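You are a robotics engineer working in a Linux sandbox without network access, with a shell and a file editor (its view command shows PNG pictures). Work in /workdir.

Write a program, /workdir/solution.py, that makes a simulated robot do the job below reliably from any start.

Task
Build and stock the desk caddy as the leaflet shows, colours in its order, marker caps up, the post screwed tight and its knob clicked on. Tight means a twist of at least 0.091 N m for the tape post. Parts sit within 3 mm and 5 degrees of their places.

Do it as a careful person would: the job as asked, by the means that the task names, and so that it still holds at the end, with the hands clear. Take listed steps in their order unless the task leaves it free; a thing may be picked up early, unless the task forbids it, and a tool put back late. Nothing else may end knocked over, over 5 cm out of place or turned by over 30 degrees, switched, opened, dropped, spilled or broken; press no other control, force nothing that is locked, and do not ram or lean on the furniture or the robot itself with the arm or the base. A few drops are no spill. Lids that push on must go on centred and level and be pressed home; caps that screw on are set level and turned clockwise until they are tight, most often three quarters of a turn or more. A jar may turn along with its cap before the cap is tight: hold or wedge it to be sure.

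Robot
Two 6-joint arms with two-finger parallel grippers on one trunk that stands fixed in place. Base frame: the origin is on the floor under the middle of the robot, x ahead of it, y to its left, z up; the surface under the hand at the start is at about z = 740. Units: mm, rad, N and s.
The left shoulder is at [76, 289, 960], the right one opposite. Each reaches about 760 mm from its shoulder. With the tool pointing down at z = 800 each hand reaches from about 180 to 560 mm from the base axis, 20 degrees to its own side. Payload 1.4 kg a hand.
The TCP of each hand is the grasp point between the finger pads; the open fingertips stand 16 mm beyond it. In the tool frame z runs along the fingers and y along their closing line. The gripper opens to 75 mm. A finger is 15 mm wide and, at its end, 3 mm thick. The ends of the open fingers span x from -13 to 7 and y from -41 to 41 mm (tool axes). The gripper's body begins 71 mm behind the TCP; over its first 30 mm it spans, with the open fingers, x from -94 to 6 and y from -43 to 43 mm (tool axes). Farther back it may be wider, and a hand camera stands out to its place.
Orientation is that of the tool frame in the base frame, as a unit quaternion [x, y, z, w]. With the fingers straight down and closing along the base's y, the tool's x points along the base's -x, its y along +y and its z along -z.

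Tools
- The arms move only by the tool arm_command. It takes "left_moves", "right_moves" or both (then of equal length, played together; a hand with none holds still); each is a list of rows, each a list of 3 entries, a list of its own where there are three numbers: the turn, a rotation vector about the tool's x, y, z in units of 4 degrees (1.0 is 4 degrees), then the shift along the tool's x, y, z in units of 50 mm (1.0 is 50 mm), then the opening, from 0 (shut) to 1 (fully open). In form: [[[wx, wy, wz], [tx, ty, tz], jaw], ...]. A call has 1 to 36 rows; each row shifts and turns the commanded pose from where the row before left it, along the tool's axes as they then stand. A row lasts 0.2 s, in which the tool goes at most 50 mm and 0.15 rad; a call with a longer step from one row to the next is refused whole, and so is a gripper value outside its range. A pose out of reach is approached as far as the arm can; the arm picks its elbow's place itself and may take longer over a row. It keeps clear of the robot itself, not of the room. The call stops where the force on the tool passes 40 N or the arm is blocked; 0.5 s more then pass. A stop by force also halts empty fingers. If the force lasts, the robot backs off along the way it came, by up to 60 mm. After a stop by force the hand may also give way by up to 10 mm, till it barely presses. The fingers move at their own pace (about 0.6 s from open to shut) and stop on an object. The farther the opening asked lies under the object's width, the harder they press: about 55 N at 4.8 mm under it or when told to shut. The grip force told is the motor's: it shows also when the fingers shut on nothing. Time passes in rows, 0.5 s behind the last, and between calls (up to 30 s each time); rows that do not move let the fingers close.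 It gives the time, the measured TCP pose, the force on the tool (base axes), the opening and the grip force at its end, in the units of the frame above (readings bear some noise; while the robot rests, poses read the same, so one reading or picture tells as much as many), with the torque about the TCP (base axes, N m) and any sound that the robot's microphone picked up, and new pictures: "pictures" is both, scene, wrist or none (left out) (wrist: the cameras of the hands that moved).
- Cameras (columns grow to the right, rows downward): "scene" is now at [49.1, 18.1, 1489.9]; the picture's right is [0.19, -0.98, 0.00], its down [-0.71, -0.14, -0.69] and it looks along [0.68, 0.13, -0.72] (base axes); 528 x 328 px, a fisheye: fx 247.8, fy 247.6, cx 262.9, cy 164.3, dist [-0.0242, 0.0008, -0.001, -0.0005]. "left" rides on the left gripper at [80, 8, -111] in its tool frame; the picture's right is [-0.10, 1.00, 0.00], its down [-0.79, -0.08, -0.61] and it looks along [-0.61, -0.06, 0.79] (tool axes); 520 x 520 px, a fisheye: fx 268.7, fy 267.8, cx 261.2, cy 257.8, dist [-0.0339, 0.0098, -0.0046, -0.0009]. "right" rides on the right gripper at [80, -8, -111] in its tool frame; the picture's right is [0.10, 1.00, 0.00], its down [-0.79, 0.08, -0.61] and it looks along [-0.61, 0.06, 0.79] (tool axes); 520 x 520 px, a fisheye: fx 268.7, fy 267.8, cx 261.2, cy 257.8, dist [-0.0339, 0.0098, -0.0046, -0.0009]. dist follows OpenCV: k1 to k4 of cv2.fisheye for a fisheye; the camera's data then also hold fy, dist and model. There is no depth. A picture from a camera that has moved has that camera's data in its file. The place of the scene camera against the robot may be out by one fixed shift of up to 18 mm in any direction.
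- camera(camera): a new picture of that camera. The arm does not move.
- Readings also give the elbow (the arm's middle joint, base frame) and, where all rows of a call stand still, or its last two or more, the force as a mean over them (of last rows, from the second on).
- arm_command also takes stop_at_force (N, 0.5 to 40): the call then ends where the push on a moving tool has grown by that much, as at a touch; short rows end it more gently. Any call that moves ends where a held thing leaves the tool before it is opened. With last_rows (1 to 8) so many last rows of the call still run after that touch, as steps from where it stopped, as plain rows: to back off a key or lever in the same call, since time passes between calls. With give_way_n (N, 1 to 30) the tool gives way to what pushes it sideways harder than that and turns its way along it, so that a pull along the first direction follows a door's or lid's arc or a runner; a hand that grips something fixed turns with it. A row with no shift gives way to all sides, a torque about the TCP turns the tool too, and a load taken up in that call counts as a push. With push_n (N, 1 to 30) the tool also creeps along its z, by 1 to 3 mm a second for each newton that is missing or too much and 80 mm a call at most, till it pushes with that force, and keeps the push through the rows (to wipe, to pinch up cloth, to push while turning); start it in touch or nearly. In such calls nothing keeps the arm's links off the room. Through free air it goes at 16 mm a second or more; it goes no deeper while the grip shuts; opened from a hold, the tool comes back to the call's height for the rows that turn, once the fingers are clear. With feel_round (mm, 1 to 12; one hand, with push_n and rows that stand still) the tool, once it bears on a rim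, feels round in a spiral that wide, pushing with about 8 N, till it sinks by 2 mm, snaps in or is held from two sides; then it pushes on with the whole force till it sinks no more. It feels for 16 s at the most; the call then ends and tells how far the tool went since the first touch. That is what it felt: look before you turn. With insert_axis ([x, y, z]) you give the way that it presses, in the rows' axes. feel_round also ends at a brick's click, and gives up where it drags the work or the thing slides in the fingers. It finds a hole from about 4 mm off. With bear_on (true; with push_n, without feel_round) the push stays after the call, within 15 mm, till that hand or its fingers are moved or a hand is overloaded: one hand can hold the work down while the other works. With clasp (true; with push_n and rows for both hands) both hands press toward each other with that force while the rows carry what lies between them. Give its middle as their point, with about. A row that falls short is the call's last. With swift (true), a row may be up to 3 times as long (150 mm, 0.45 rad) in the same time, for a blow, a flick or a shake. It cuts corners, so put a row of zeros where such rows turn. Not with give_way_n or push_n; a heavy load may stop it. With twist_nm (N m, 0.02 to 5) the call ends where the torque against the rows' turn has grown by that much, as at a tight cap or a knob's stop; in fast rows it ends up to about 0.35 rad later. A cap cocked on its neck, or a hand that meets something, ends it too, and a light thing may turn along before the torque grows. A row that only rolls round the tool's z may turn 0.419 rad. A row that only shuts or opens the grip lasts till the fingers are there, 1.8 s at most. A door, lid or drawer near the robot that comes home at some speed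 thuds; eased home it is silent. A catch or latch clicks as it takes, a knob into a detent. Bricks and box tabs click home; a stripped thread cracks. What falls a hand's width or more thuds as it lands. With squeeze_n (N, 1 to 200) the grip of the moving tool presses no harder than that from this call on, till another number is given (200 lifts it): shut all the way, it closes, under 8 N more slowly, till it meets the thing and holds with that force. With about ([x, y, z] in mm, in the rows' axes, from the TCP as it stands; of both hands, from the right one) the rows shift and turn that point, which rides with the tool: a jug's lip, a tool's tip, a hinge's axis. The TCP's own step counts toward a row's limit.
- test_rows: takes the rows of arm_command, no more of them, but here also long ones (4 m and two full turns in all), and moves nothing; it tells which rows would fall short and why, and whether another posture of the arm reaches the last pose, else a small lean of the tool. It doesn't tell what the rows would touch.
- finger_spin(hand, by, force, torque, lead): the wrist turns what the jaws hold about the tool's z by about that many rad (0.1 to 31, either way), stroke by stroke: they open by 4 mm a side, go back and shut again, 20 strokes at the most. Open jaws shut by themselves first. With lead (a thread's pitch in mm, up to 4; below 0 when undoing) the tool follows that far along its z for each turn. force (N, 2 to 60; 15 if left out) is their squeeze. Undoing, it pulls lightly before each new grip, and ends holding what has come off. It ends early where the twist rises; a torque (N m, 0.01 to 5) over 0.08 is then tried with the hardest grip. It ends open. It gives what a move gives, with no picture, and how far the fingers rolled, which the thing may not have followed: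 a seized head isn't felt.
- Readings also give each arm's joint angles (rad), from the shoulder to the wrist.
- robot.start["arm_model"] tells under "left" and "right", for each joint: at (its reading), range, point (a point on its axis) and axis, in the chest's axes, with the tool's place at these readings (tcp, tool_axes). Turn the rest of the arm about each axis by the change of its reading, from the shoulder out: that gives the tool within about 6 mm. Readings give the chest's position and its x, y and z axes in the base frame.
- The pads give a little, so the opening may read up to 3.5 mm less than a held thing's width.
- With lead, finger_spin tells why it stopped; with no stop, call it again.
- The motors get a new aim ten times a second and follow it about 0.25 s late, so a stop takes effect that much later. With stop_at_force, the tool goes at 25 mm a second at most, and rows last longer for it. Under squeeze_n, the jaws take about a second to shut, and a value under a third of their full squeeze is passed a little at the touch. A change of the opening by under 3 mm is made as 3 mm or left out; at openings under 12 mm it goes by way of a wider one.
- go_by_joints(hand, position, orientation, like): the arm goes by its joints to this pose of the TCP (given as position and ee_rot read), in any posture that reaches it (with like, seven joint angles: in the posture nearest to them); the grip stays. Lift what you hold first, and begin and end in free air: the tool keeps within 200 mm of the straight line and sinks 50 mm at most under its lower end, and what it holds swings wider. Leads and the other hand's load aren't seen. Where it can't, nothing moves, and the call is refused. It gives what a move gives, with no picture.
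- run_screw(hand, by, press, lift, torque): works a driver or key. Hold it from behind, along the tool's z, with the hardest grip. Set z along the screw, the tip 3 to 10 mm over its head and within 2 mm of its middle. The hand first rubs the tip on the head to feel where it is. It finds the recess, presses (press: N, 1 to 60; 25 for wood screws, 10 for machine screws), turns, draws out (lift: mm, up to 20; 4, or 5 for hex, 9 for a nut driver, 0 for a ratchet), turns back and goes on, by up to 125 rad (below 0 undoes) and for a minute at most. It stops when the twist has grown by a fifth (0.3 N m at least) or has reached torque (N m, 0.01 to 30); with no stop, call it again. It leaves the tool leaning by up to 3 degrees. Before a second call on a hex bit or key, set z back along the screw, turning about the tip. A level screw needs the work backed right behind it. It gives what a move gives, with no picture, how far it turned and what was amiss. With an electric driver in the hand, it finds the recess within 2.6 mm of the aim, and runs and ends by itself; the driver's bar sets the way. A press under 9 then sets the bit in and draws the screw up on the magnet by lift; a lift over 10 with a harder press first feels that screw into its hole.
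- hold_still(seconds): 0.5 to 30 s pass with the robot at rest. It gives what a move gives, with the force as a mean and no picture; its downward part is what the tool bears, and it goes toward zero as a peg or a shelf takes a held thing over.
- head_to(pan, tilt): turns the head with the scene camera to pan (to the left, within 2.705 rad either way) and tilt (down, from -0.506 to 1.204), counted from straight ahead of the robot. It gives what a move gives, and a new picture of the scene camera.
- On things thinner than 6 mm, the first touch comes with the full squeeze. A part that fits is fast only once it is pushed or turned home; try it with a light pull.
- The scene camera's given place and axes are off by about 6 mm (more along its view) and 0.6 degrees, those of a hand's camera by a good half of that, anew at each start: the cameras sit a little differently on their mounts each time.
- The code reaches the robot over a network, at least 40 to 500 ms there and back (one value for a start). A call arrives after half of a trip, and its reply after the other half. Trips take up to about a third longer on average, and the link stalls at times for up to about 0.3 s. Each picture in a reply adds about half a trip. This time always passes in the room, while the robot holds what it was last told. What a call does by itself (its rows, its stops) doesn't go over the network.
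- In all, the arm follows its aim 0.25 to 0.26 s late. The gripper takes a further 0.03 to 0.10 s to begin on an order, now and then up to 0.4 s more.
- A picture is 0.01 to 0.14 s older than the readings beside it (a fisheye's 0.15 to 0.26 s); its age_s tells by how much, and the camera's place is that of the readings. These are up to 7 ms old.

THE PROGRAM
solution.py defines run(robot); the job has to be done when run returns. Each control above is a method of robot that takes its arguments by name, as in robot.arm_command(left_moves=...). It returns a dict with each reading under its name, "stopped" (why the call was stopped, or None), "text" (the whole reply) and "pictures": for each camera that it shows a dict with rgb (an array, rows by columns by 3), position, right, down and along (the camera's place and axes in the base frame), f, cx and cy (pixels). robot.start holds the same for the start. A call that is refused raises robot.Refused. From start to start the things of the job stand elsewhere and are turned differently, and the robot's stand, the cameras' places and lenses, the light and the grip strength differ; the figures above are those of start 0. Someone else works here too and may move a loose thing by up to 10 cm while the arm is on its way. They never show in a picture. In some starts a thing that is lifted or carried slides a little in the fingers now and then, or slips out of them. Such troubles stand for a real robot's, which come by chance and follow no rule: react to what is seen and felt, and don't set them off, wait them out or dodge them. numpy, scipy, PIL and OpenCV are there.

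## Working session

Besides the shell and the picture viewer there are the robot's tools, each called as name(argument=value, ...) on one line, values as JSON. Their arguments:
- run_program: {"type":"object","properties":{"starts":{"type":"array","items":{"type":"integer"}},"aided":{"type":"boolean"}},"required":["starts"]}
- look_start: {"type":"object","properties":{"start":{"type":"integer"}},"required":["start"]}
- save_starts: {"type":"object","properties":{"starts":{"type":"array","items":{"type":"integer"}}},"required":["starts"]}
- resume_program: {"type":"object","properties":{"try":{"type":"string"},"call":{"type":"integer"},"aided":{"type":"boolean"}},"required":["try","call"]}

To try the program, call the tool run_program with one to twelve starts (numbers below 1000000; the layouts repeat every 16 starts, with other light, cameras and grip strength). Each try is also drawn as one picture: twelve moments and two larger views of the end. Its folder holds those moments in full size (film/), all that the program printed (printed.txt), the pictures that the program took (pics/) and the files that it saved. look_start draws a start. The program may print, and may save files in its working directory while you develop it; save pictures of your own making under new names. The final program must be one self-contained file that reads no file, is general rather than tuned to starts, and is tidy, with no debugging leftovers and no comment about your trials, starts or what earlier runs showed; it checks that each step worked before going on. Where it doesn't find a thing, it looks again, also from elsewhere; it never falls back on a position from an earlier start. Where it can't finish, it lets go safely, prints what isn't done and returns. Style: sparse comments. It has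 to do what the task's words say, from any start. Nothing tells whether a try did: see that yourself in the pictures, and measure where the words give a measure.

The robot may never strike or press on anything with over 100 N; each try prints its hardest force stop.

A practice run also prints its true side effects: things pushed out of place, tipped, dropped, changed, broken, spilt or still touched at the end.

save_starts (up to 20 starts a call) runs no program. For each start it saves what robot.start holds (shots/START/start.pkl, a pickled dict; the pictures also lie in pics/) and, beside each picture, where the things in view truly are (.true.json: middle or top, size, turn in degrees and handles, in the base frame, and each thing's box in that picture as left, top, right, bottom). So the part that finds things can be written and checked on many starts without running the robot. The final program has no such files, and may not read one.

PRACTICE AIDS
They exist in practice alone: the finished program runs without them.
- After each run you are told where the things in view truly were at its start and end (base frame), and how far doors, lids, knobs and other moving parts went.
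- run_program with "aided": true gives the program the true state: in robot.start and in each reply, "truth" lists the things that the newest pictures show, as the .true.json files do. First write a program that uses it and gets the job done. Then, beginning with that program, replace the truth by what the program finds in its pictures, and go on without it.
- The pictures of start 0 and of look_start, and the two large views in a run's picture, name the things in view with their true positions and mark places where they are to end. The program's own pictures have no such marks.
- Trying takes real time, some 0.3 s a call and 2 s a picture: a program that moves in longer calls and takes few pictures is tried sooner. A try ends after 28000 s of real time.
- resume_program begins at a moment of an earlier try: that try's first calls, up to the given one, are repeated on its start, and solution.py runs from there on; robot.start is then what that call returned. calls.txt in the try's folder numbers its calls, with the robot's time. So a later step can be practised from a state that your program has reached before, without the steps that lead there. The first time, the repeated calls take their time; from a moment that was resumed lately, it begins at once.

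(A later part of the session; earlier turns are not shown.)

```bash
cd /workdir/dev/src; cat f_arm.py g_search.py h_plan.py
```

```text
# ---------------------------------------------------------------- the arms

FRICTION_BAND = np.array([4.6, 14.5, 8, 5.3, 7.2, 7.4]) * 1e-3
OFFSETS, FLEX, PLAY, STAND, WANDER = (slice(6 * i, 6 * i + 6) for i in range(5))
WANDER_SPREAD = np.array([0.08, 0.05, 0.05, 0.1, 0.08, 0.08]) * DEG
BALL_RADIUS = 48.0
BALL = Solid(BALL_RADIUS * unit(grid(*[(-1, 0, 1)] * 3)))


def read_pose(reply, name):
    return frame(reply[name + "_position"], Rotation.from_quat(reply[name + "_ee_rot"]).as_matrix())


def camera_pose(data):
    u, _, vt = np.linalg.svd(np.array([data["right"], data["down"], data["along"]], float).T)
    return frame(data["position"], u @ vt)


class Arm:
    """Where a hand truly is: its joint readings, corrected by errors that the pictures reveal."""

    def __init__(self, world, name, start):
        self.world, self.name, self.side = world, name, 1 if name == "left" else -1
        self.errors = np.zeros(30)
        self.errors[FLEX] = np.array([0, 0.04, 0.04, 0.5, 0.9, 0]) * DEG
        self.errors[PLAY] = np.array([-0.16, -0.04, 0, 0, -0.04, -0.05]) * DEG
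        self.at = world.enrol(self, np.r_[np.array([1, 1, 1, 2.5, 2, 2.5, 0, 0.06, 0.08, 0.25, 0.6, 0.5]) * DEG,
                                          np.full(6, 0.03 * DEG), loose(9, 9, 0.5, 0.01), WANDER_SPREAD])
        self.lag, self.push, self.trim, self.band = np.zeros(6), np.zeros(6), np.zeros(6), FRICTION_BAND
        self.command, self.jaw, self.held = read_pose(start, name), FULL_OPENING, None
        self.q = self.aim = joints_for(self.side, self.command)[0]
        mount = inverse(read_pose(start, name)) @ camera_pose(start["pictures"][name])
        self.camera = Body(world, "camera", None, self, mount, loose(4, 4, 0.4, 0.4))
        self.fingers = [Body(world, kind, None, self, np.eye(4)) for kind in ("left finger", "right finger")]
        self.palm = Body(world, "palm", None, self, np.eye(4))
        self.read(start)
        world.arms.append(self)

    def read(self, reply):
        q = joints_for(self.side, read_pose(reply, self.name))[0]
        self.lag = np.clip(self.lag + (q - self.q) / 0.003, -1, 1)
        self.unsettle(np.exp(-np.maximum(np.abs(q - self.q) - 0.001, 0) / 0.02))
        self.q, self.width = q, reply[self.name + "_gripper_width"]
        self.grip, self.force = reply[self.name + "_grip_force"], np.array(reply[self.name + "_force"])
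        for finger, sign in zip(self.fingers, (-1, 1)):
            finger.local = frame(sign * self.width / 2 * Y)
        self.cached = None

    def unsettle(self, kept, more=1.0):
        at = slice(self.at.start + WANDER.start, self.at.stop)
        self.errors[WANDER] *= kept
        self.world.forget(at, kept * np.ones(6), more * WANDER_SPREAD * np.sqrt(1 - kept ** 2))
        self.cached = None

    def nudge(self, d):
        self.errors += d
        self.cached = None

    def stand(self):
        return frame(shoulder(self.side)) @ motion(self.errors[STAND]) @ frame(-shoulder(self.side))

    def bias(self, q):
        return self.errors[OFFSETS] + self.errors[FLEX] * joint_loads(self.side, q)

    def true_pose(self, q):
        return self.stand() @ linkage(self.side, q + self.bias(q))[0]

    def joints_to(self, T):
        """The angles at which the tool truly has this pose, and the stretch left."""
        q, spare = joints_for(self.side, inverse(self.stand()) @ T)
        return q - self.bias(q - self.bias(q)), spare

    def state(self):
        if self.cached is None:
            loads = joint_loads(self.side, self.q)
            T, points, axes = linkage(self.side, self.angles() + self.bias(self.q))
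            stand = self.stand()
            points, axes = apply(stand, points), axes @ stand[:3, :3].T
            J = np.r_[np.cross(points, axes).T, axes.T]
            self.cached = stand @ T, np.c_[J, J * loads, J * self.lag, adjoint(frame(shoulder(self.side))), J]
        return self.cached

    def pose(self):
        return self.state()[0]

    def jacobian(self):
        J = np.zeros((6, len(self.world.covariance)))
        J[:, self.at] = self.state()[1]
        return J

    def balls(self, q):
        """The centres of balls that cover the links between the shoulder and the hand."""
        _, P, axes = linkage(self.side, q + self.bias(q))
        elbow, wrist, hand = P[..., 2, :], P[..., 3, :], P[..., 4, :]
        fore = (wrist - elbow) + FOREARM[0] * np.cross(axes[..., 2, :], unit(wrist - elbow))
        centres = [P[..., 1, :] + t * (elbow - P[..., 1, :]) for t in (0.4, 0.6, 0.8, 1)] + [wrist, hand]
        centres += [wrist - t * fore for t in (0.2, 0.4, 0.6, 0.8, 1)] + [hand - 65 * self.side * axes[..., 4, :]]
        return apply(self.stand(), np.stack(centres, -2))

    def solids(self):
        """The convex bodies of the whole arm, each with its owner and pose."""
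        hand = [(body, solid, body.pose()) for body in self.fingers + [self.palm] for solid in body.shape.solids]
        return hand + [(self, BALL, frame(centre)) for centre in self.balls(self.q)]

    def blockers(self, picture):
        if picture.camera is self.camera:
            return [entry + (1.5,) for entry in self.solids() if entry[0] is not self and entry[1] not in CAMERA_SOLIDS]
        return [entry + (4.0,) for entry in self.solids()]

    def angles(self):
        """The readings, corrected by the joints' present play."""
        return self.q + self.errors[PLAY] * self.lag + self.errors[WANDER]

    def lead(self, qs):
        """The poses to command so that the joints go through these angles, in spite of their play and friction."""
        poses, last = [], self.angles()
        for q in qs:
            self.push = np.where(np.abs(q - last) > 0.0007, np.sign(q - last), 0.6 * self.push)
            self.aim, last = q - self.errors[PLAY] * np.where(np.abs(self.push) == 1, self.push, self.lag) - self.errors[WANDER], q
            poses.append(linkage(self.side, np.clip(self.aim + self.band * self.push + self.trim, JOINT_LOW, JOINT_HIGH))[0])
        return poses

    def learn(self):
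        """Adapts the allowance for friction to where a free move has ended."""
        miss = np.clip(self.aim - self.q, -0.01, 0.01) * (np.abs(self.push) == 1)
        self.band = np.clip(self.band + 0.04 * miss * self.push, 0.5 * FRICTION_BAND, 2 * FRICTION_BAND)
        self.trim += 0.04 * miss

    def rows(self, poses):
        """The rows that take the command through these poses."""
        rows = []
        for T in poses:
            start, step = self.command, twist(inverse(self.command) @ T)
            count = int(max(norm(step[:3]) / 49, norm(step[3:]) / 0.147)) + 1
            for k in range(count):
                following = blend(start, T, (k + 1) / count)
                step, self.command = twist(inverse(self.command) @ following), following
                rows.append([(step[3:] / (4 * DEG)).tolist(), (step[:3] / 50).tolist(), self.jaw / FULL_OPENING])
        return rows
# ---------------------------------------------------------------- finding things

WORK_AREA = ((130, -640), (800, 640))


class Search:
    """Finds things and tells them apart in a set of pictures of an unchanged room."""

    def __init__(self, world, pictures):
        self.world, self.pictures, self.rng = world, pictures, world.rng
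        for picture in pictures:
            outlines = world.outlines(picture, world.present())
            if outlines:
                root = adjoint(frame(picture.eye)) * loose(4, 4, 0.5, 0.5)
                picture.aim(inverse(motion(climb(picture, outlines, root @ root.T, self.rng)[0])) @ picture.pose)

    @staticmethod
    def unclaimed(picture, blockers):
        """The pixels that no known thing covers."""
        mask = np.zeros(picture.rgb.shape[:2], np.uint8)
        for _, solid, pose, _ in blockers:
            P = apply(pose, solid.points)
            if ((P - picture.eye) @ picture.pose[:3, 2]).min() > 0:
                cv2.fillConvexPoly(mask, cv2.convexHull(picture.project(P).round().astype(np.int32)), 1)
        return cv2.dilate(mask, np.ones((3, 3))) == 0

    def guesses(self, thing, picture, rest, turns, area):
        """The most promising poses of a resting thing with all that it carries, by its colours and upper edges."""
        free = self.unclaimed(picture, self.world.blockers(picture, thing.family()))
        parts = [(body, rest @ inverse(thing.pose()) @ body.pose()) for body in thing.family()]
        spots = [(body.colour, apply(T, s[:, 0]), s[:, 1] @ T[:3, :3].T) for body, T in parts
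                 for s in [self.rng.permutation(body.shape.spots)[:24 // len(parts) + 3]]]
        edges = self.rng.permutation(np.concatenate([apply(T, body.shape.upper_edges(T[2, :3])) for body, T in parts]))[:48]
        hue = colour_chances(tuple(c for body, _ in parts for c in np.atleast_1d(body.colour).tolist()))[picture.palette] * free
        places = grid(*(np.arange(a, b, thing.shape.step) for a, b in zip(*area)), [0])
        uv = picture.project(places + apply(rest, thing.shape.centre)[2] * Z)
        places = places[picture.covers(uv) & (cv2.dilate(cv2.blur(hue, (5, 5)), np.ones((21, 21)))[picture.index(uv)] > 0.15)]
        scores = np.zeros((len(turns), len(places)))
        for score, R in zip(scores, spin(2, turns)):
            seen, total = 0, 0
            for colour, points, normals in spots:
                P = places[:, None] + points @ R.T
                facing = ((picture.eye - P) * (normals @ R.T)).sum(-1) > 0.25 * norm(picture.eye - P)
                uv = picture.project(P)
                use = facing & picture.covers(uv) & free[picture.index(uv)]
                score += (picture.likeness(colour, uv) * use).sum(1)
                seen, total = seen + use.sum(1), total + facing.sum(1)
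            score /= 0.7 * seen + 0.3 * total + 1
            score[score < 0.2] = 0
            uv, on = (picture.project(places[score > 0, None] + edges[:, i] @ R.T) for i in (0, 1))
            use = picture.covers(uv) & free[picture.index(uv)]
            ridge = (picture.ridge_at(uv, (on - uv)[..., ::-1] * (-1, 1)) * use).sum(1) / (0.6 * use.sum(1) + 0.4 * len(edges))
            score[score > 0] = (score[score > 0] + 0.3) * (ridge + 0.04)
        enough = max(0.05, 0.3 * scores.max(initial=0))
        for _ in range(8):
            if scores.max(initial=0) > enough:
                i, j = np.unravel_index(scores.argmax(), scores.shape)
                scores[np.ix_(np.abs(wrap(turns - turns[i])) < 0.4, norm(places - places[j]) < 20)] = 0
                yield flat(*places[j], turns[i]) @ rest

    def merit(self, thing, pose, picture, spreads):
        """How well a thing explains a picture near a pose, the share of it that shows, and the best pose there."""
        family, before, value, share = thing.family(), (thing.parent, thing.local), 0.0, 0.0
        thing.parent, thing.local = None, pose
        for spread in spreads:
            outlines = self.world.outlines(picture, family)
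            if outlines:
                root = adjoint(frame(thing.centre())) * spread
                move, edges, colour = climb(picture, outlines, root @ root.T, self.rng)
                centre = thing.centre() + move[:3] + np.cross(move[3:], thing.centre())
                thing.local = turned(shifted(thing.local, centre - thing.centre()), move[3:], centre)
                value, share = edges * (0.4 + 0.6 * colour), min(1.0, max(o.share for o in outlines) / 0.8)
        pose, (thing.parent, thing.local) = thing.local, before
        return value, share, pose

    def support(self, thing, pose):
        """How well all pictures bear out a pose."""
        values, shares, _ = zip(*(self.merit(thing, pose, picture, [loose(1.5, 0.5, 0, 1.5)]) for picture in self.pictures))
        return np.average(values, weights=np.square(shares) + 1e-9) * np.sqrt(max(shares))

    def overlaps(self, thing, pose):
        P = apply(pose, thing.shape.centre + 0.7 * (thing.shape.skin - thing.shape.centre))
        return any(solid.distance(apply(inverse(other.pose()), P)).min() < -1 for other in self.world.present()
                   if other not in thing.family() for solid in other.shape.solids)

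    def find(self, things, rests, area=WORK_AREA, enough=0.15):
        """Looks for things of one kind that rest on the table within an area, given by two corners."""
        thing, found, rated = things[0], [], []
        for body in things:
            body.known = False
        thing.known = True
        for picture, (rest, turns) in product(self.pictures, rests):
            for guess in self.guesses(thing, picture, rest, turns, area):
                spread = loose(thing.shape.step, 0, 0, 7 * (len(turns) > 1))
                value, share, pose = self.merit(thing, guess, picture, [spread, 0.4 * spread])
                found.append((value * np.sqrt(share), pose))
        for value, pose in sorted(found, key=lambda f: -f[0]):
            P = apply(pose, thing.shape.points)
            same = any(norm(apply(T, thing.shape.points) - P).max() < 6 for _, T in rated)
            if value > 0.6 * enough and len(rated) < 4 + 3 * len(things) and not same and not self.overlaps(thing, pose):
                rated.append((self.support(thing, pose), pose))
        thing.known, self.last = False, []
        for value, pose in sorted(rated, key=lambda f: -f[0]):
            missing = [body for body in things if not body.known]
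            if missing and not self.overlaps(missing[0], pose): self.last.append(value)
            if missing and value > enough and not self.overlaps(missing[0], pose):
                missing[0].put(None, pose, loose(8, 0.15, 0.1, 5))

    def choose(self, thing, locals_):
        """Gives a thing that one of several poses on its parent which the pictures bear out best."""
        parent = np.eye(4) if thing.parent is None else thing.parent.pose()
        values = [self.support(thing, parent @ local) for local in locals_]
        self.last = values
        thing.local = locals_[int(np.argmax(values))]

    def name_colours(self, things, colours):
        """Shares out colours among things of one kind."""
        votes = np.full((len(things), len(colours)), 0.5)
        for picture in self.pictures:
            for o in self.world.outlines(picture, things):
                votes[things.index(o.body)] += [picture.likeness(colour, o.spot_uv).sum() for colour in colours]
        self.last = votes
        odds = np.log(votes / votes.sum(1, keepdims=True))
        for thing, i in zip(things, max(permutations(range(len(colours)), len(things)), key=lambda p: odds[range(len(p)), p].sum())):
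            thing.colour = colours[i]
# ---------------------------------------------------------------- clearance, paths and grasps

CHEST = Solid(corners((60, -340, 850), (135, 340, 900))).skin(20.0)
PAD = np.array([0.0, 0, 7])
SPINS = np.array([flat(0, 0, 0, a) for a in np.arange(24) * np.pi / 12])
SYMMETRIES = {"long wall": SPINS[:1], "cross wall": SPINS[::12], "plate": SPINS[::12], "memo": SPINS[::12], "base": SPINS[:1],
              "post": SPINS, "knob": SPINS, "roll": SPINS, "marker": SPINS}
Grasp = namedtuple("Grasp", "tool width opening cost")
Reach = namedtuple("Reach", "score tool symmetry")


def pinches(closing, up, width, spare, points, leans, flips=(1,), lean_cost=0.5):
    """Grasps across an axis at some points (x, y, z and a cost), leaning about that axis by so many degrees."""
    grasps = []
    for (*point, cost), lean, flip in product(points, leans, flips):
        z, y = rot(closing, lean * DEG) @ -up, flip * closing
        R = np.array([np.cross(y, z), y, z]).T
        grasps.append(Grasp(frame(point - R @ PAD, R), width, min(FULL_OPENING, width + spare), cost + lean_cost * min(abs(lean) / 45, 1.5) ** 1.5))
    return grasps


LEANS, ALL_ROUND = [*range(-50, 51, 10), -45, 45], range(-180, 180, 10)
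GRASPS = {
    "long wall": pinches(Y, Z, 5, 20, [(x, 0, WALL_TOP - 13, abs(x) / 60) for x in (-38, -6, 3, 15, 30, 50)], LEANS, (1, -1)),
    "cross wall": pinches(Y, Z, 5, 18, [(0, 0, 55, 0), (-13, 0, 54, 0.3), (13, 0, 54, 0.3)], LEANS),
    "plate": pinches(Y, Z, 55.4, 20, [(x, 0, 12.5, abs(x) / 50) for x in (-30, -15, 0, 15, 30)], LEANS),
    "memo": pinches(Y, Z, 41.6, 24, [(0, 0, 68, 0)], LEANS) + pinches(X, Z, 20.7, 24, [(0, 0, 68, 0.3), (0, 0, 76, 0.6)], LEANS),
    "post": pinches(Y, Z, 2 * POST_RADIUS, 24, [(0, 0, z, 0) for z in (22, 36, 50)], ALL_ROUND, lean_cost=0.2),
    "knob": pinches(Y, Z, 33, 26, [(0, 0, 11.5, 0)], LEANS),
    "roll": pinches(Y, Z, 42, 24, [(0, 0, 11.5, 0)], LEANS),
    "marker": pinches(Y, Z, 14, 20, [(0, 0, 108, 0), (0, 0, 92, 0.3)], LEANS),
}


def ease(arm, tools):
    """How comfortably an arm reaches poses: 1 at best, negative if it doesn't; and the readings there."""
    q, spare = arm.joints_to(tools)
    room = np.minimum(q - JOINT_LOW, JOINT_HIGH - q) - (0.04, 0.04, 0.04, 0.04, 0.25, 0.05)
    return np.minimum(np.minimum((spare - 7) / 30, room.min(-1) / 0.25), 1), q


def hand_solids(width):
    """The hand's convex bodies, each with its pose in the tool's axes and the room that it needs."""
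    fingers = [(solid, frame(sign * width / 2 * Y), room) for kind, sign in (("left finger", -1), ("right finger", 1))
               for solid, room in zip(SHAPES[kind].solids, (1.0, 1.5, 3.0))]
    return fingers + [(solid, np.eye(4), 5.0) for solid in SHAPES["palm"].solids]


def carried(thing, local):
    return [(solid, local, 0.0) for solid in thing.shape.solids]


class Obstacles:
    """What one arm may hit, as points."""

    def __init__(self, arm, without=(), more=(), other_arm=True):
        self.arm, world = arm, arm.world
        holders = (None,) + (tuple(a for a in world.arms if a is not arm) if other_arm else ())
        clouds = [apply(t.pose(), t.shape.skin) for t in world.present() if t.root().parent in holders and t not in without]
        clouds += [apply(pose, solid.coat) for other in holders[1:] for _, solid, pose in other.solids()]
        self.points = np.concatenate([CHEST, *clouds, *more])
        self.tree = cKDTree(self.points)

    def gaps(self, qs, solids, enough=25.0):
        """How far the arm stays from everything at each set of readings, beyond the room that it needs."""
        tools, balls = self.arm.true_pose(qs), self.arm.balls(qs)
        gaps = np.minimum(self.tree.query(balls)[0], balls[..., 2] - TABLE).min(1) - BALL_RADIUS - 5
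        gaps = np.minimum(gaps, enough)
        for solid, local, room in solids:
            poses = tools @ local
            gaps = np.minimum(gaps, apply(poses, solid.points)[..., 2].min(1) - TABLE - room)
            centres = apply(poses, solid.centre[None])[:, 0]
            for i in np.flatnonzero(self.tree.query(centres)[0] - solid.radius - room < gaps):
                near = self.points[self.tree.query_ball_point(centres[i], solid.radius + room + max(gaps[i], 0))]
                gaps[i] = min(gaps[i], solid.distance(apply(inverse(poses[i]), near)).min(initial=np.inf) - room)
        return gaps


def joint_line(arm, a, b, stride=35.0):
    """Readings from a (left out) to b, each a row's way from the last."""
    tools = linkage(arm.side, np.linspace(a, b, 9))[0]
    steps = np.array([twist(inverse(A) @ B) for A, B in zip(tools, tools[1:])])
    count = int(8 * max(norm(steps[:, :3]).max() / stride, norm(steps[:, 3:]).max() / (stride / 290))) + 1
    return np.linspace(a, b, count + 1)[1:]


def plan_path(arm, goal, solids, wanted=22.0):
    """Readings that lead from the present ones to a goal in a wide berth, or None."""
    obstacles, rng, start = Obstacles(arm), arm.world.rng, arm.angles()
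    ends = np.array([start, goal])
    at_ends, end_tools = obstacles.gaps(ends, solids), arm.true_pose(ends)

    def raised(q, height):
        tool = arm.true_pose(q)
        inward = unit((shoulder(arm.side) - tool[:3, 3]) * (1, 1, 0))
        eases, qs = ease(arm, np.array([shifted(tool, h * (Z + t * inward)) for h in (height, height / 2) for t in (0, 0.3, 0.8, -0.4)]))
        return qs[eases > 0][0] if height and eases.max() > 0 else q

    def routes():
        for a, b in sorted(product((0, 50, 110, 180), repeat=2), key=sum):
            yield [raised(start, a), raised(goal, b)]
        for _ in range(60):
            a, b = raised(start, rng.uniform(20, 180)), raised(goal, rng.uniform(20, 180))
            yield [a, np.clip((a + b) / 2 + rng.normal(size=6) * 0.45, JOINT_LOW + 0.1, JOINT_HIGH - 0.1), b]

    best = (0, None)
    for count, route in enumerate(routes()):
        stops = [start, *route, goal]
        fine = np.concatenate([joint_line(arm, a, b, 18.0) for a, b in zip(stops, stops[1:])])
        away = norm(arm.true_pose(fine)[:, None, :3, 3] - end_tools[:, :3, 3])
        needed = np.minimum((np.minimum(at_ends, 12) - 1.5 + 0.2 * away).min(1), wanted)
        shortfall = (needed - obstacles.gaps(fine, solids)).max()
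        if 10 - shortfall > best[0] and (shortfall <= 0 or min(at_ends.min(), 12) > shortfall):
            best = (10 - shortfall, stops)
        if best[0] >= 10 or (count >= 16 and best[1]):
            break
    stops = best[1]
    return stops and np.concatenate([joint_line(arm, a, b) for a, b in zip(stops, stops[1:]) if a is not b] or [ends[1:]])


class Station:
    """How one arm can have its hand on a thing that is at a certain pose, coming from above."""

    def __init__(self, arm, thing, pose, lift, spare=None):
        self.arm, self.thing, self.pose, self.lift, self.spare = arm, thing, pose, lift, spare
        self.symmetries = SYMMETRIES[thing.kind]
        self.obstacles = Obstacles(arm, [thing], [apply(pose, thing.shape.skin)], other_arm=False)
        self.rated = {}

    def eases(self, grasp):
        tools = self.pose @ self.symmetries @ grasp.tool
        eases, qs = ease(self.arm, np.stack([tools, shifted(tools, self.lift / 2 * Z), shifted(tools, self.lift * Z)], 1))
        return eases.min(1), qs, tools

    def hope(self, grasp):
        return self.eases(grasp)[0].max()

    def reach(self, grasp):
        """The best way to have a grasp here, or None."""
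        if id(grasp) not in self.rated:
            (eases, qs, tools), best = self.eases(grasp), None
            solids = hand_solids(grasp.opening if self.spare is None else min(FULL_OPENING, grasp.width + self.spare))
            for i in np.argsort(-eases):
                if eases[i] <= 0 or (best and best.score >= eases[i] - 0.05):
                    break
                if self.obstacles.gaps(qs[i, :1], solids, 1.0)[0] > 0 and self.obstacles.gaps(qs[i, 1:], solids, 1.0).min() > 0:
                    score = eases[i] - 0.08 * (6 - self.roominess(qs[i, :1], solids))
                    if not best or score > best.score:
                        best = Reach(score, tools[i], self.symmetries[i])
            self.rated[id(grasp)] = (grasp, best)
        return self.rated[id(grasp)][1]

    def roominess(self, qs, solids):
        return self.obstacles.gaps(qs, solids[1:3] + solids[4:], 6.0)[0]


def best_grasp(stations, grasps):
    """The grasp that suits one arm best at all of its stations, with its score."""
    hopes = [[station.hope(grasp) for station in stations] for grasp in grasps]
    hopes = np.array([sum(h) - grasp.cost if min(h) > 0 else -np.inf for h, grasp in zip(hopes, grasps)])
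    best = (-np.inf, None)
    for i in np.argsort(-hopes):
        if hopes[i] <= best[0]:
            break
        if all(station.reach(grasps[i]) for station in stations):
            score = sum(station.reach(grasps[i]).score for station in stations) - grasps[i].cost
            best = max(best, (score, grasps[i]), key=lambda b: b[0])
    return best
```

```bash
cd /workdir/dev/src; cat i_rig.py j_job.py; cat ../ov.py
```

```text
# ---------------------------------------------------------------- the robot

HEAD_TILT = 1.05


class Trouble(Exception):
    """A step has not worked; it may be tried again."""


def tool_pose(side, place, yaw=0.0, lean=0.0, roll=0.0):
    """A pose of the left hand, or its mirror image for the right: turned, leaning forward and rolled by so many degrees."""
    return frame(np.multiply(place, (1, side, 1)), rot(Z, side * yaw * DEG) @ rot(Y, -lean * DEG) @ rot(X, -side * roll * DEG) @ DOWN)


ASIDE = ((190, 500, 1010), 50)


class Rig:
    """Moves the arms and takes pictures, keeping the estimate up to date."""

    def __init__(self, robot):
        self.robot, self.world = robot, World()
        self.arms = [Arm(self.world, name, robot.start) for name in ("left", "right")]
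        self.head, self.synced = None, set()

    def call(self, tool, **arguments):
        reply = getattr(self.robot, tool)(**arguments)
        for arm in self.arms:
            arm.read(reply)
        return reply

    def other(self, arm):
        return self.arms[arm is self.arms[0]]

    def look(self, arm=None):
        """Takes in a picture of a hand's camera, or of the head's."""
        if arm:
            reply = self.call("arm_command", **{arm.name + "_moves": arm.rows([arm.command])}, pictures="wrist")
            picture = Picture(reply["pictures"][arm.name], arm.camera)
        else:
            data = self.call("head_to", pan=0, tilt=HEAD_TILT)["pictures"]["scene"]
            self.head = self.head or Body(self.world, "camera", None, None, camera_pose(data), loose(11, 11, 0.6, 0.6))
            picture = Picture(data, self.head)
        self.world.look(picture)
        show(self, picture)  #D
        return picture

    def sync(self, arm):
        """Makes the commanded pose known again; the hand has to be in free air."""
        if arm not in self.synced:
            here = linkage(arm.side, np.clip(arm.q, JOINT_LOW + 0.01, JOINT_HIGH - 0.01))[0]
            try:
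                self.call("go_by_joints", hand=arm.name, position=here[:3, 3].tolist(),
                          orientation=Rotation.from_matrix(here[:3, :3]).as_quat().tolist())
                arm.command = here
                self.synced.add(arm)
            except self.robot.Refused as e:
                note("sync refused", e)  #D
                pass

    def play(self, arm, rows, **options):
        """Runs rows; False if the robot has stopped them."""
        for i in range(0, len(rows), 36):
            reply = self.call("arm_command", **{arm.name + "_moves": rows[i:i + 36]}, **options)
            if reply["stopped"]:
                note("STOPPED", reply["stopped"])  #D
                arm.command = linkage(arm.side, arm.q)[0]
                self.synced.discard(arm)
                return False
        return True

    def follow(self, arm, qs, free=True):
        """Takes the joints through a series of angles, one row each."""
        done = self.play(arm, arm.rows(arm.lead(qs)) + arm.rows([arm.command]))
        if done and free:
            arm.learn()
        return done

    def trace(self, arm, tools, free=True):
        return self.follow(arm, arm.joints_to(np.array(tools))[0], free)

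    def line(self, arm, tool, stride=12.0, free=True):
        """Moves the tool straight to a pose."""
        start = arm.pose()
        step = twist(inverse(start) @ tool)
        count = int(max(norm(step[:3]), 250 * norm(step[3:])) / stride) + 1
        return self.trace(arm, [blend(start, tool, t) for t in np.append(np.arange(1, count) / count, (1 - 0.3 / count, 1))], free)

    def bodies(self, arm):
        """The convex bodies that go with a hand as it moves."""
        load = carried(arm.held, arm.held.local) if arm.held else []
        return hand_solids(arm.width if arm.held else max(arm.width, arm.jaw)) + load

    def travel(self, arm, tool):
        """Takes the tool to a pose, round everything in the way."""
        self.sync(arm)
        goal, other = arm.joints_to(tool)[0], self.other(arm)
        path = plan_path(arm, goal, self.bodies(arm))
        if path is None and not self.is_aside(other):
            self.step_aside(other)
            path = plan_path(arm, goal, self.bodies(arm))
        if path is None:
            raise Trouble(f"no free way for the {arm.name} hand")
        if not self.follow(arm, np.r_[path[:-1], [0.25 * np.r_[[arm.angles()], path][-2] + 0.75 * goal, goal]]):
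            raise Trouble(f"the {arm.name} hand was stopped on its way")

    def is_aside(self, arm):
        return norm(arm.pose()[:3, 3] - tool_pose(arm.side, *ASIDE)[:3, 3]) < 40

    def step_aside(self, arm):
        if not self.is_aside(arm):
            self.sync(arm)
            path = plan_path(arm, arm.joints_to(tool_pose(arm.side, *ASIDE))[0], self.bodies(arm))
            if path is None or not self.follow(arm, path):
                raise Trouble(f"the {arm.name} hand can't get out of the way")

    def set_jaw(self, arm, opening, squeeze=200):
        arm.jaw = float(opening)
        self.play(arm, arm.rows([arm.command] * (5 if squeeze < 200 else 2)), squeeze_n=squeeze)

    def relax(self, arm):
        """Takes the command back to where the hand is, so that it presses on nothing."""
        arm.push = np.zeros(6)
        self.play(arm, arm.rows([linkage(arm.side, arm.q + arm.trim)[0]]))
# ---------------------------------------------------------------- the job

SURVEY = (((340, 430, 960), 10, 0, 0), ((470, 400, 960), -15, 22, 10), ((440, 170, 990), 15, 20, -10), ((330, 170, 950), -35, 0, 0))
LANDMARKS = ("leaflet", "base", "long rack", "cross rack", "marker rack", "plate")
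PLATE_X, PLATE_Z = GROOVE_X + (SLOTS[2] + SLOTS[3]) / 2, GROOVE_FLOOR + WALL_TOP - 6.3
SQUEEZE = {"long wall": 200, "cross wall": 200, "plate": 30, "post": 200, "knob": 200, "roll": 15, "memo": 15, "marker": 20}
IN_RACK = loose(0.5, 0.1, 0.5, 0.3)


def circling(count, radius, per_turn=8):
    """Offsets that go round, with a radius (or two) that may change from the first to the last."""
    a = np.arange(count) * 2 * np.pi / per_turn
    return np.c_[np.cos(a), np.sin(a)] * np.reshape(radius, (-1, 1))


class Job(Rig):
    def __init__(self, robot):
        super().__init__(robot)
        add = self.world.add
        for kind, colour in (("leaflet", "white"), ("base", "wood"), ("plate", "wood"), ("post", "wood"), ("knob", "teal"),
                             *[("memo", MEMO_COLOURS)] * 2, *[("roll", ROLL_COLOURS + ("grey",))] * 4):
            add(kind, colour)
        for rack, kind, colour, places in (("long rack", "long wall", "teal", grid([0], LONG_RACK, [RACK_FLOOR])),
                                           ("cross rack", "cross wall", "cream", grid([0], CROSS_RACK, [RACK_FLOOR])),
                                           ("marker rack", "marker", MARKER_COLOURS, grid(MARKER_RACK, [0], [RACK_FLOOR]))):
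            rack = add(rack, "grey")
            for place in places:
                add(kind, colour, rack, frame(place), IN_RACK)
        self.base = self.things("base")[0]

    def things(self, kind, colour=None):
        return [thing for thing in self.world.things if thing.kind == kind and colour in (None, thing.colour)]

    # -------- finding out where everything is

    def survey(self):
        for arm in self.arms:
            self.step_aside(arm)
        pictures = [self.look()]
        search = Search(self.world, pictures)
        for kind in LANDMARKS:
            search.find(self.things(kind), USUAL_RESTS[kind])
        self.world.look(pictures[0])
        for arm in self.arms:
            for view in SURVEY:
                self.travel(arm, tool_pose(arm.side, *view))
                pictures.append(self.look(arm))
            self.step_aside(arm)
        search = Search(self.world, pictures)
        for kind in LANDMARKS + ("memo", "knob", "post", "roll"):
            if not all(thing.known for thing in self.things(kind)):
                search.find(self.things(kind), USUAL_RESTS[kind])
        for wall in self.things("long wall"):
            search.choose(wall, [wall.local, wall.local @ SPINS[12]])
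        for kind, colours in (("roll", ROLL_COLOURS), ("memo", MEMO_COLOURS), ("marker", MARKER_COLOURS)):
            search.name_colours([thing for thing in self.things(kind) if thing.known], colours)

    # -------- taking and letting go

    def pick(self, arm, thing, grasp, lift=40.0):
        reach = Station(arm, thing, thing.pose(), lift).reach(grasp)
        thing.local = thing.local @ reach.symmetry
        self.step_aside(self.other(arm))
        arm.jaw = grasp.opening
        self.travel(arm, shifted(reach.tool, lift * Z))
        for height, spread in ((12, loose(4, 0.5, 0, 3)), (0, loose(0.7, 0.3, 0, 0.3))):
            thing.root().loosen(spread)
            self.look(arm)
            note("  pick look", thing, thing.match)  #D
            if not (thing.match and thing.match.fits):
                raise Trouble(f"the {thing} is not where it was")
            self.line(arm, shifted(thing.pose() @ grasp.tool, height * Z), 8)
        note("  at grasp", twist(inverse(thing.pose() @ grasp.tool) @ arm.pose()) / loose(1, 1, 1, 1))  #D
        self.set_jaw(arm, 0, SQUEEZE[thing.kind])
        note("  width", arm.width, "grip", arm.grip)  #D
        if not -4.2 < arm.width - grasp.width < 2.5:
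            raise Trouble(f"the {thing} is not in the grip")
        local = inverse(arm.pose()) @ thing.pose()
        across = grasp.tool[:3, 1]
        pad = apply(local, apply(grasp.tool, PAD))
        local = shifted(turned(local, np.cross(local[:3, :3] @ across, Y), pad), -pad[1] * Y)
        thing.root().loosen(loose(2, 0, 0, 1.5))
        thing.put(arm, local, np.zeros(6))
        arm.held = thing
        self.loosen_grip(arm, 1.5)
        self.line(arm, shifted(arm.pose(), lift * Z), 8)
        self.look(arm)
        note("  held", thing.match, "width", arm.width, twist(thing.local @ grasp.tool) / loose(1, 1, 1, 1))  #D

    def loosen_grip(self, arm, scale):
        """Allows for a held thing having slid and turned between the pads."""
        thing = arm.held
        root = adjoint(frame(PAD - thing.local[:3, 3])) * scale * (1, 0.15, 1, 0.25 * DEG, 1.5 * DEG, 0.25 * DEG)
        self.world.covariance[thing.at, thing.at] += root @ root.T

    def offset(self, thing, seat):
        """The pose of a thing in the axes of its seat on the base."""
        return inverse(self.base.pose() @ seat) @ thing.pose()

    def guide(self, arm, seat, offsets, free=False):
        """Moves the held thing through poses that are given in the axes of its seat."""
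        return self.trace(arm, self.base.pose() @ seat @ np.array(offsets) @ inverse(arm.held.local), free)

    def approach(self, arm, seat, offset):
        """Brings the held thing to a pose over its seat, by sight."""
        thing = arm.held
        self.travel(arm, self.base.pose() @ seat @ shifted(offset, 22 * Z) @ inverse(thing.local))
        for spread in (loose(4, 0.5, 0, 3), loose(0.5, 0.3, 0.05, 0.2)):
            self.base.loosen(spread)
            self.loosen_grip(arm, spread[0] / 4)
            self.look(arm)
            note("  approach", thing.match, self.base.match, twist(inverse(offset) @ self.offset(thing, seat)) / loose(1, 1, 1, 1))  #D
            self.line(arm, self.base.pose() @ seat @ offset @ inverse(thing.local), 6)
        note("  ready", twist(inverse(offset) @ self.offset(thing, seat)) / loose(1, 1, 1, 1))  #D

    def release(self, arm, seat, spare=12.0, lift=45.0):
        thing = arm.held
        self.relax(arm)
        self.set_jaw(arm, min(FULL_OPENING, arm.width + 2 + spare))
        thing.put(self.base, seat, loose(1, 1.5, 1, 1))
        self.base.loosen(loose(2, 0, 0, 1))
        arm.held = None
        self.line(arm, shifted(arm.pose(), lift * Z), 8)
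        self.look(arm)
        note("  released", thing.match, twist(self.offset(thing, seat)) / loose(1, 1, 1, 1))  #D

    def report(self, arm, seat, tag):  #D
        note("  " + tag, twist(self.offset(arm.held, seat)) / loose(1, 1, 1, 1), "force", arm.force)  #D

    def fetch(self, things, seat):
        options = [(*best_grasp([Station(arm, thing, thing.pose(), 40), Station(arm, thing, self.base.pose() @ seat, 45, 12)], GRASPS[thing.kind]), arm, thing)
                   for thing in things if thing.parent is not self.base for arm in self.arms]
        score, grasp, arm, thing = max(options, key=lambda option: option[0])
        note("fetch", thing, arm.name, score, grasp and np.degrees(np.arccos(-grasp.tool[2, 2])))  #D
        self.pick(arm, thing, grasp)
        return arm, seat @ Station(arm, thing, self.base.pose() @ seat, 45, 12).reach(grasp).symmetry

    def long_wall(self, y):
        arm, seat = self.fetch(self.things("long wall"), frame((GROOVE_X, y, GROOVE_FLOOR)))
        depth = BASE_TOP - GROOVE_FLOOR
        end = -np.sign(apply(inverse(arm.held.local), arm.camera.local[:3, 3])[0])

        def cornered(inward, aside, height, tilt):
            return shifted(turned(np.eye(4), end * tilt * DEG * Y, 93.5 * end * X), (-end * inward, aside, height))
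        self.approach(arm, seat, cornered(5, 0, depth + 4, 3.5))
        self.guide(arm, seat, [cornered(5, aside, height, 3.5) for height, aside in zip(np.linspace(depth + 3, -1, 20), 1.5 * np.sin(np.arange(20) * np.pi / 3))] + [cornered(5, 0, -1, 3.5)])
        self.report(arm, seat, "corner")  #D
        self.guide(arm, seat, [cornered(inward, 0, 0, 3.5) for inward in np.linspace(4, -2.5, 6)]
                   + [cornered(-2.5 + 2.5 * t, 0.8 * np.sin(8 * np.pi * t), -3 * t, 3.5 * (1 - t)) for t in np.linspace(0, 1, 25)])
        self.report(arm, seat, "level")  #D
        self.base.loosen(loose(3, 0, 0, 1.5))
        self.loosen_grip(arm, 1.5)
        self.look(arm)
        self.report(arm, seat, "seen")  #D
        self.release(arm, seat)

    def lower(self, arm, seat, entries, radius=1.5, press=4.0):
        """Lowers the held thing into its seat, circling at the heights where it has to find its way."""
        self.approach(arm, seat, frame((entries[0] + 4) * Z))
        height = entries[0] + 4
        for entry in entries:
            heights = np.r_[np.arange(height, entry + 2, -4), np.linspace(entry + 2, entry - 6, 17)]
            offsets = np.r_[np.zeros((len(heights) - 17, 2)), circling(17, radius * np.sin(np.linspace(0.3, np.pi, 17)))]
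            self.guide(arm, seat, [frame((*xy, z)) for xy, z in zip(offsets, heights)])
            self.report(arm, seat, f"entry {entry}")  #D
            height = entry - 6
        self.guide(arm, seat, [frame(z * Z) for z in np.append(np.arange(height, -press, -4), -press)])
        self.report(arm, seat, "down")  #D
        self.base.loosen(loose(3, 0, 0, 1.5))
        self.loosen_grip(arm, 1.5)
        self.look(arm)
        self.report(arm, seat, "seen")  #D

    def simple(self, things, seat, entries):
        arm, seat = self.fetch(things, seat)
        self.lower(arm, seat, entries)
        self.release(arm, seat)

    def steps(self):
        return [self.survey] + [partial(self.long_wall, y) for y in (GROOVE_Y, -GROOVE_Y)] + [
            partial(self.simple, self.things("cross wall"), flat(GROOVE_X + x, 0, BASE_TOP, np.pi / 2), (50.8, 25.6)) for x in SLOTS] + [
            partial(self.simple, self.things("plate"), frame((PLATE_X, 0, PLATE_Z)), (21.3, 12))]
import sys,cv2,numpy as np,glob
d=glob.glob(f'/workdir/runs/{int(sys.argv[1]):03d}_*')[0]
if len(sys.argv)>2 and sys.argv[2][0]=='s': d=glob.glob(f'/workdir/runs/{int(sys.argv[1]):03d}_start{sys.argv.pop(2)[1:]}')[0]
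ims=[]
for a in sys.argv[2:]:
    full=a.endswith('f'); im=cv2.imread(f'{d}/ov/{int(a.rstrip("f")):04d}.jpg')
    im=cv2.resize(im,(640,640*im.shape[0]//im.shape[1]),interpolation=cv2.INTER_AREA) if full or im.shape[0]!=1040 else im[260:900,200:840]
    im=np.ascontiguousarray(np.pad(im,((0,640-im.shape[0]),(0,0),(0,0)))); cv2.putText(im,a,(5,20),0,0.7,(0,255,255),2); ims.append(im)
n=min(3,len(ims)) if len(ims)!=4 else 2
while len(ims)%n: ims.append(ims[0]*0)
cv2.imwrite('/workdir/tmp/a.png',np.vstack([np.hstack(ims[i:i+n]) for i in range(0,len(ims),n)]))
```

```bash
cd /workdir/dev; cat t5.py; cat t3.py; cat run16.sh; ls ../tmp | head -50; cat ../runs/014*/log.txt | head -80; ls ../runs/014*
```

```text
from lib import *
def load(s):
    L=survey_log(s); start=L[-1][2]; w=World(); arms=[Arm(w,h,start) for h in ('left','right')]
    for a in arms: a.read(L[1][2])
    for k,c,kn,p,l in pickle.load(open(f'../tmp/lay{s%16}.pkl','rb')): w.add(k,c,None if p is None else w.things[p],l if kn else None)
    return w,arms
def steps(w):
    of=lambda k,c=None:[t for t in w.things if t.kind==k and c in (None,t.colour)]
    base=of('base')[0]; px=GROOVE_X+(SLOTS[2]+SLOTS[3])/2
    out=[(of('long wall'),frame((GROOVE_X,y,GROOVE_FLOOR))) for y in sorted((25,-25),key=lambda y:-apply(base.pose(),(0,y,0))[0])]
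    out+=[(of('cross wall'),flat(GROOVE_X+x,0,BASE_TOP,np.pi/2)) for x in SLOTS]
    out+=[(of('plate'),frame((px,0,58))),(of('post'),frame((STUD_X,0,BASE_TOP)))]
    out+=[(of('roll',c),frame((STUD_X,0,BASE_TOP+15*i))) for i,c in enumerate(ROLL_COLOURS)]
    out+=[(of('knob'),frame((STUD_X,0,BASE_TOP+POST_LENGTH)))]
    out+=[(of('memo',c),frame((GROOVE_X+(SLOTS[i]+SLOTS[i+1])/2,0,BASE_TOP))) for i,c in enumerate(MEMO_COLOURS)]
    out+=[(of('marker',c),frame((px+x,0,BASE_TOP))) for x,c in zip(HOLES,MARKER_COLOURS)]
    return base,out
if __name__=='__main__':
  for s in map(int,sys.argv[1:]):
    w,arms=load(s); base,S=steps(w); q=[]; t0=time.time()
    for things,local in S:
        goal=base.pose()@local; best=(-np.inf,None,None,None); things=[t for t in things if t.parent is not base]
        for t in things:
            for a in arms:
                sc,g=best_grasp([Station(a,t,t.pose(),45),Station(a,t,goal,45,12)],GRASPS[t.kind])
                if sc>best[0]: best=(sc,g,a,t)
        sc,g,a,t=best
        if g is None:
            t=things[0]; f=lambda pose,sp:''.join(a.name[0] for a in arms if best_grasp([Station(a,t,pose,45,sp)],GRASPS[t.kind])[1])
            q.append('%s[%s>%s]'%(t.kind[:2].upper(),f(t.pose(),None),f(goal,12)))
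        else: q.append('%s%s%.1f/%d'%(t.kind[:2],a.name[0].upper(),sc,np.degrees(np.arccos(-g.tool[2,2]))))
        t.parent,t.local=base,local
    print(s%16,base.pose()[:2,3].round(),'%.0fs'%(time.time()-t0),*q,flush=True)
from lib import *
def inventory(w):
    ch=loose(0.5,0.1,0.4,0.3); I={}
    for k,c in (('leaflet','white'),('base','wood'),('long rack','grey'),('cross rack','grey'),('marker rack','grey'),('plate','wood'),('knob','teal'),('post','wood')): I[k]=[w.add(k,c)]
    I['long wall']=[w.add('long wall','teal',I['long rack'][0],frame((0,y,4)),ch) for y in (-21,21)]
    I['cross wall']=[w.add('cross wall','cream',I['cross rack'][0],frame((0,y,4)),ch) for y in (-57,-19,19,57)]
    I['marker']=[w.add('marker',MARKER_COLOURS,I['marker rack'][0],frame((x,0,4)),ch) for x in (-46,0,46)]
    I['memo']=[w.add('memo',MEMO_COLOURS) for c in MEMO_COLOURS]; I['roll']=[w.add('roll',ROLL_COLOURS+('grey',)) for _ in range(4)]
    return I
def survey(s,verbose=True):
    L=survey_log(s); start=L[-1][2]; w=World(); arms={h:Arm(w,h,start) for h in ('left','right')}; t0=time.time()
    I=inventory(w); r=L[1][2]
    for a in arms.values(): a.read(r)
    d=r['pictures']['scene']; pic=Picture(d,Body(w,'camera',None,None,camera_pose(d),loose(11,11,0.6,0.6))); q=[]; pics=[pic]
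    w.look(pic); S=Search(w,pics)
    for k in ('leaflet','base','long rack','cross rack','marker rack',"plate"):
        S.find(I[k],USUAL_RESTS[k],enough=0.15); q.append(k[:2]+' '+'/'.join('%.2f'%v for v in S.last))
    w.look(pic); q.append('%.0fs'%(time.time()-t0))
    for tag,cmd,r in L[2:-1]:
        for a in arms.values(): a.read(r)
        for h,d in r.get('pictures',{}).items():
            pics.append(Picture(d,arms[h].camera)); w.look(pics[-1]); m=[t.match.fits for t in w.things if t.match]; q.append('%d/%d'%(sum(m),len(m)))
    S=Search(w,pics); q.append('%.0fs'%(time.time()-t0))
    for k in ('leaflet','base','long rack','cross rack','marker rack','plate',"memo","knob","post","roll"):
        if I[k][0].known: continue
        S.find(I[k],USUAL_RESTS[k],enough=0.15); q.append(k[:2]+' '+'/'.join('%.2f'%v for v in S.last))
    for t in I['long wall']: S.choose(t,[t.local,t.local@flat(0,0,0,np.pi)]); q.append('%.2f:%.2f'%tuple(S.last))
    for k,c in (('roll',ROLL_COLOURS),('memo',MEMO_COLOURS),('marker',MARKER_COLOURS)):
        S.name_colours([t for t in I[k] if t.known],c); q.append(''.join(t.colour[0] for t in I[k] if t.known)); v=S.last/S.last.sum(1)[:,None]; q.append('%.2f'%v.max(1).min())
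    T=truth_of(start); err=0
    for t in I['roll']+I['memo']:
        n=f'{t.colour} '+('tape roll' if t.kind=='roll' else 'memo block')
        if n in T: err=max(err,norm(t.centre()[:2]-T[n][0]['centre'][:2]))
    if verbose: print(s,'%.0fs'%(time.time()-t0),*q,'err %.1f'%err,flush=True)
    return w,arms,I,pics
if __name__=='__main__':
  for s in map(int,sys.argv[1:]):
    w,arms,I,pics=survey(s)
    save(draw(w,pics[0],k=1.5,box=(110,70,430,250)),f'../tmp/sc{s}.png')
    pickle.dump([(t.kind,t.colour,t.known,w.things.index(t.parent) if t.parent else None,t.local) for t in w.things],open(f'../tmp/lay{s%16}.pkl','wb'))
export OMP_NUM_THREADS=1 OPENBLAS_NUM_THREADS=1
timeout 570 python $1 16 17 18 19 20 21 22 23 > ../tmp/o1 2>&1 &
timeout 570 python $1 24 25 26 27 28 29 30 31 > ../tmp/o2 2>&1; wait; cat ../tmp/o1 ../tmp/o2
a.png
a0.png
a1.png
b.png
ba_008_start0.pkl
ba_008_start6.pkl
colours.pkl
lay0.pkl
lay1.pkl
lay10.pkl
lay11.pkl
lay12.pkl
lay13.pkl
lay14.pkl
lay15.pkl
lay2.pkl
lay3.pkl
lay4.pkl
lay5.pkl
lay6.pkl
lay7.pkl
lay8.pkl
lay9.pkl
o1
o2
sc16.png
sc17.png
sc18.png
sc19.png
sc20.png
sc21.png
sc22.png
sc23.png
sc24.png
sc25.png
sc26.png
sc27.png
sc28.png
sc29.png
sc30.png
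sc31.png
truth.txt
[23] === checkpoint 1
[23] fetch long wall left 1.80 0.00
[25]   pick look long wall <e0.82 c0.42 s0.74 n314>
[27]   pick look long wall <e0.88 c0.41 s0.69 n292>
[28]   at grasp (0.1 -0.3 0.2 0.1 0.2 -0.1)
[29]   width 4.00 grip 53.40
[31]   held <e0.88 c0.84 s0.58 n245> width 4.00 (-0.4 0.2 0.0 0.1 -0.2 -0.2)
[33]   approach <e0.90 c0.80 s0.58 n247> <e0.97 c0.52 s0.57 n358> (-0.5 0.9 21.4 -0.6 -0.1 -0.1)
[35]   approach <e0.92 c0.89 s0.59 n248> <e0.99 c0.61 s0.54 n336> (0.3 -0.7 -1.5 -0.4 -0.1 -0.1)
[36]   ready (0.3 -0.5 -2.2 -0.2 -0.1 0.1)
[37]   corner (-4.0 0.1 5.2 -0.1 3.3 0.1) force (5.9 -3.1 -0.7)
[38]   level (-0.1 -0.2 -1.3 -0.1 0.4 -0.1) force (1.2 -1.5 2.8)
[39]   seen (0.4 0.3 -1.5 -0.1 -0.1 -0.3) force (-0.6 -0.6 2.1)
[43]   released <e0.84 c0.46 s0.91 n285> (0.5 0.2 -1.1 -0.7 -0.2 -0.1)
[43] === checkpoint 2
[43] fetch long wall left 1.80 0.00
[45]   pick look long wall <e0.80 c0.38 s0.74 n314>
[47]   pick look long wall <e0.84 c0.44 s0.69 n293>
[48]   at grasp (0.4 0.1 -1.0 -0.0 0.0 -0.1)
[49]   width 4.00 grip 52.30
[50] STOPPED stopped in row 5 (left hand): the held thing left the tool; the commanded pose is now the measured one
[51]   held <e0.46 c0.58 s0.61 n244> width 0.00 (0.0 0.5 4.0 0.2 -4.5 0.9)
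[54]   approach <e0.31 c0.00 s0.66 n231 NO> <e0.86 c0.45 s0.46 n286> (-2.2 0.2 19.7 -0.2 -0.2 0.0)
[56]   approach <e0.32 c0.00 s0.66 n229 NO> <e0.92 c0.55 s0.46 n288> (-0.0 -0.0 -0.6 -0.1 -0.0 -0.1)
[57]   ready (-0.7 -2.2 -2.2 -0.3 0.0 0.1)
[58]   corner (-3.7 0.6 5.7 0.3 3.4 0.1) force (4.0 -1.8 -0.6)
[59]   level (0.5 -0.6 -5.5 -0.1 0.1 -0.2) force (-4.9 1.6 0.2)
[60]   seen (2.0 0.1 -9.7 -1.1 -0.8 -0.5) force (-5.0 1.7 0.8)
[64]   released <e0.71 c0.00 s0.75 n204> (-0.7 1.0 0.2 -0.9 -0.5 0.1)
[64] === checkpoint 3
[64] fetch cross wall left 1.86 0.00
[66]   pick look cross wall <e0.78 c0.56 s0.61 n130>
[68]   pick look cross wall <e0.82 c0.54 s0.61 n130>
[69]   at grasp (0.2 0.1 -0.9 -0.2 0.0 0.2)
[70]   width 4.00 grip 52.60
[72]   held <e0.85 c0.34 s0.50 n107> width 4.00 (-0.9 0.0 -0.1 0.3 0.2 -0.3)
[74]   approach <e0.81 c0.50 s0.56 n119> <e0.96 c0.84 s0.66 n496> (-3.2 -3.9 20.8 -0.5 0.7 0.2)
[76]   approach <e0.83 c0.50 s0.51 n108> <e0.97 c0.83 s0.66 n499> (0.4 0.2 2.7 -0.3 -0.2 0.2)
[77]   ready (-0.6 0.3 -2.2 0.1 0.1 0.1)
[78]   entry 50.8 (-0.9 0.2 39.4 -0.1 0.3 0.1) force (3.5 -0.4 1.0)
[79]   entry 25.6 (-0.2 0.3 16.5 -0.0 0.0 0.3) force (2.1 -0.3 1.2)
[80]   down (0.8 0.5 -0.8 -0.1 -0.3 0.1) force (1.6 -0.4 3.9)
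[81]   seen (1.2 -0.6 0.1 -0.1 -1.4 0.0) force (0.6 -0.1 4.6)
[85]   released <e0.88 c0.67 s0.57 n122> (0.2 -0.3 0.3 0.1 0.2 0.2)
[85] === checkpoint 4
[85] fetch cross wall left 1.86 0.00
[87]   pick look cross wall <e0.85 c0.40 s0.70 n107>
[89]   pick look cross wall <e0.84 c0.37 s0.61 n130>
[90]   at grasp (0.7 0.7 0.3 -0.1 -0.1 -0.0)
[91]   width 4.00 grip 53.20
[93]   held <e0.71 c0.23 s0.50 n107> width 4.00 (-1.4 -0.0 -1.4 0.2 0.4 -0.3)
[95]   approach <e0.89 c0.50 s0.50 n107> <e0.98 c0.80 s0.65 n482> (-1.5 -0.1 22.4 -0.3 -0.1 0.0)
[97]   approach <e0.85 c0.67 s0.50 n107> <e0.97 c0.81 s0.64 n475> (-0.2 0.1 -1.5 -0.2 0.1 0.1)
[98]   ready (-1.5 -0.2 -1.3 -0.1 0.3 0.0)
[99]   entry 50.8 (2.5 0.0 46.4 -0.2 -0.6 -0.2) force (5.7 -1.1 1.0)
[100]   entry 25.6 (1.2 0.4 19.4 -0.3 -0.1 -0.0) force (1.9 -1.0 2.4)
[101]   down (0.3 0.4 -1.4 -0.2 0.1 0.2) force (1.3 0.6 4.2)
[102]   seen (1.0 -0.2 -0.0 -0.2 -1.0 0.3) force (1.2 -0.4 5.2)
[106]   released <e0.92 c0.68 s0.58 n123> (0.0 0.1 -0.1 0.3 0.0 0.5)
[106] === checkpoint 5
[106] fetch cross wall left 1.86 0.00
[108]   pick look cross wall <e0.80 c0.40 s0.63 n130>
[110]   pick look cross wall <e0.82 c0.33 s0.61 n130>
[111]   at grasp (-0.2 0.5 0.1 -0.1 -0.1 -0.2)
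[112]   width 4.00 grip 52.60
[114]   held <e0.78 c0.35 s0.50 n107> width 4.00 (-0.3 -0.0 -1.5 0.2 0.2 -0.2)
[116]   approach <e0.89 c0.50 s0.50 n107> <e0.90 c0.78 s0.62 n466> (0.5 -0.6 23.3 -0.2 -0.1 0.0)
[118]   approach <e0.88 c0.64 s0.50 n107> <e0.95 c0.81 s0.60 n446> (0.8 -0.3 -1.3 -0.1 0.2 0.1)
[119]   ready (0.6 -0.3 -1.4 -0.1 0.2 0.0)
[120]   entry 50.8 (0.3 -0.4 43.8 -0.3 -0.1 -0.0) force (3.0 -1.8 -0.8)
[121]   entry 25.6 (0.6 0.2 18.7 -0.2 -0.3 0.1) force (1.8 -1.0 0.4)
[122]   down (0.3 -0.0 -1.2 -0.2 0.0 0.0) force (3.0 -1.4 4.3)
[123]   seen (0.9 -0.4 0.0 -0.3 -0.6 0.0) force (2.1 -0.5 4.8)
[127]   released <e0.93 c0.77 s0.58 n123> (-0.0 -0.0 0.0 0.6 -0.2 0.1)
[127] === checkpoint 6
[127] fetch cross wall left 1.80 10.00
[129]   pick look cross wall <e0.80 c0.69 s0.61 n129>
[131]   pick look cross wall <e0.75 c0.61 s0.61 n129>
[132]   at grasp (0.6 -0.8 3.3 0.3 0.2 0.1)
[133]   width 4.00 grip 53.20
calls.txt
ck_0023.pkl
ck_0043.pkl
ck_0064.pkl
ck_0085.pkl
ck_0106.pkl
ck_0127.pkl
ck_0148.pkl
ck_0169.pkl
film
film.png
log.txt
ov
pics
printed.txt
solution.py
```

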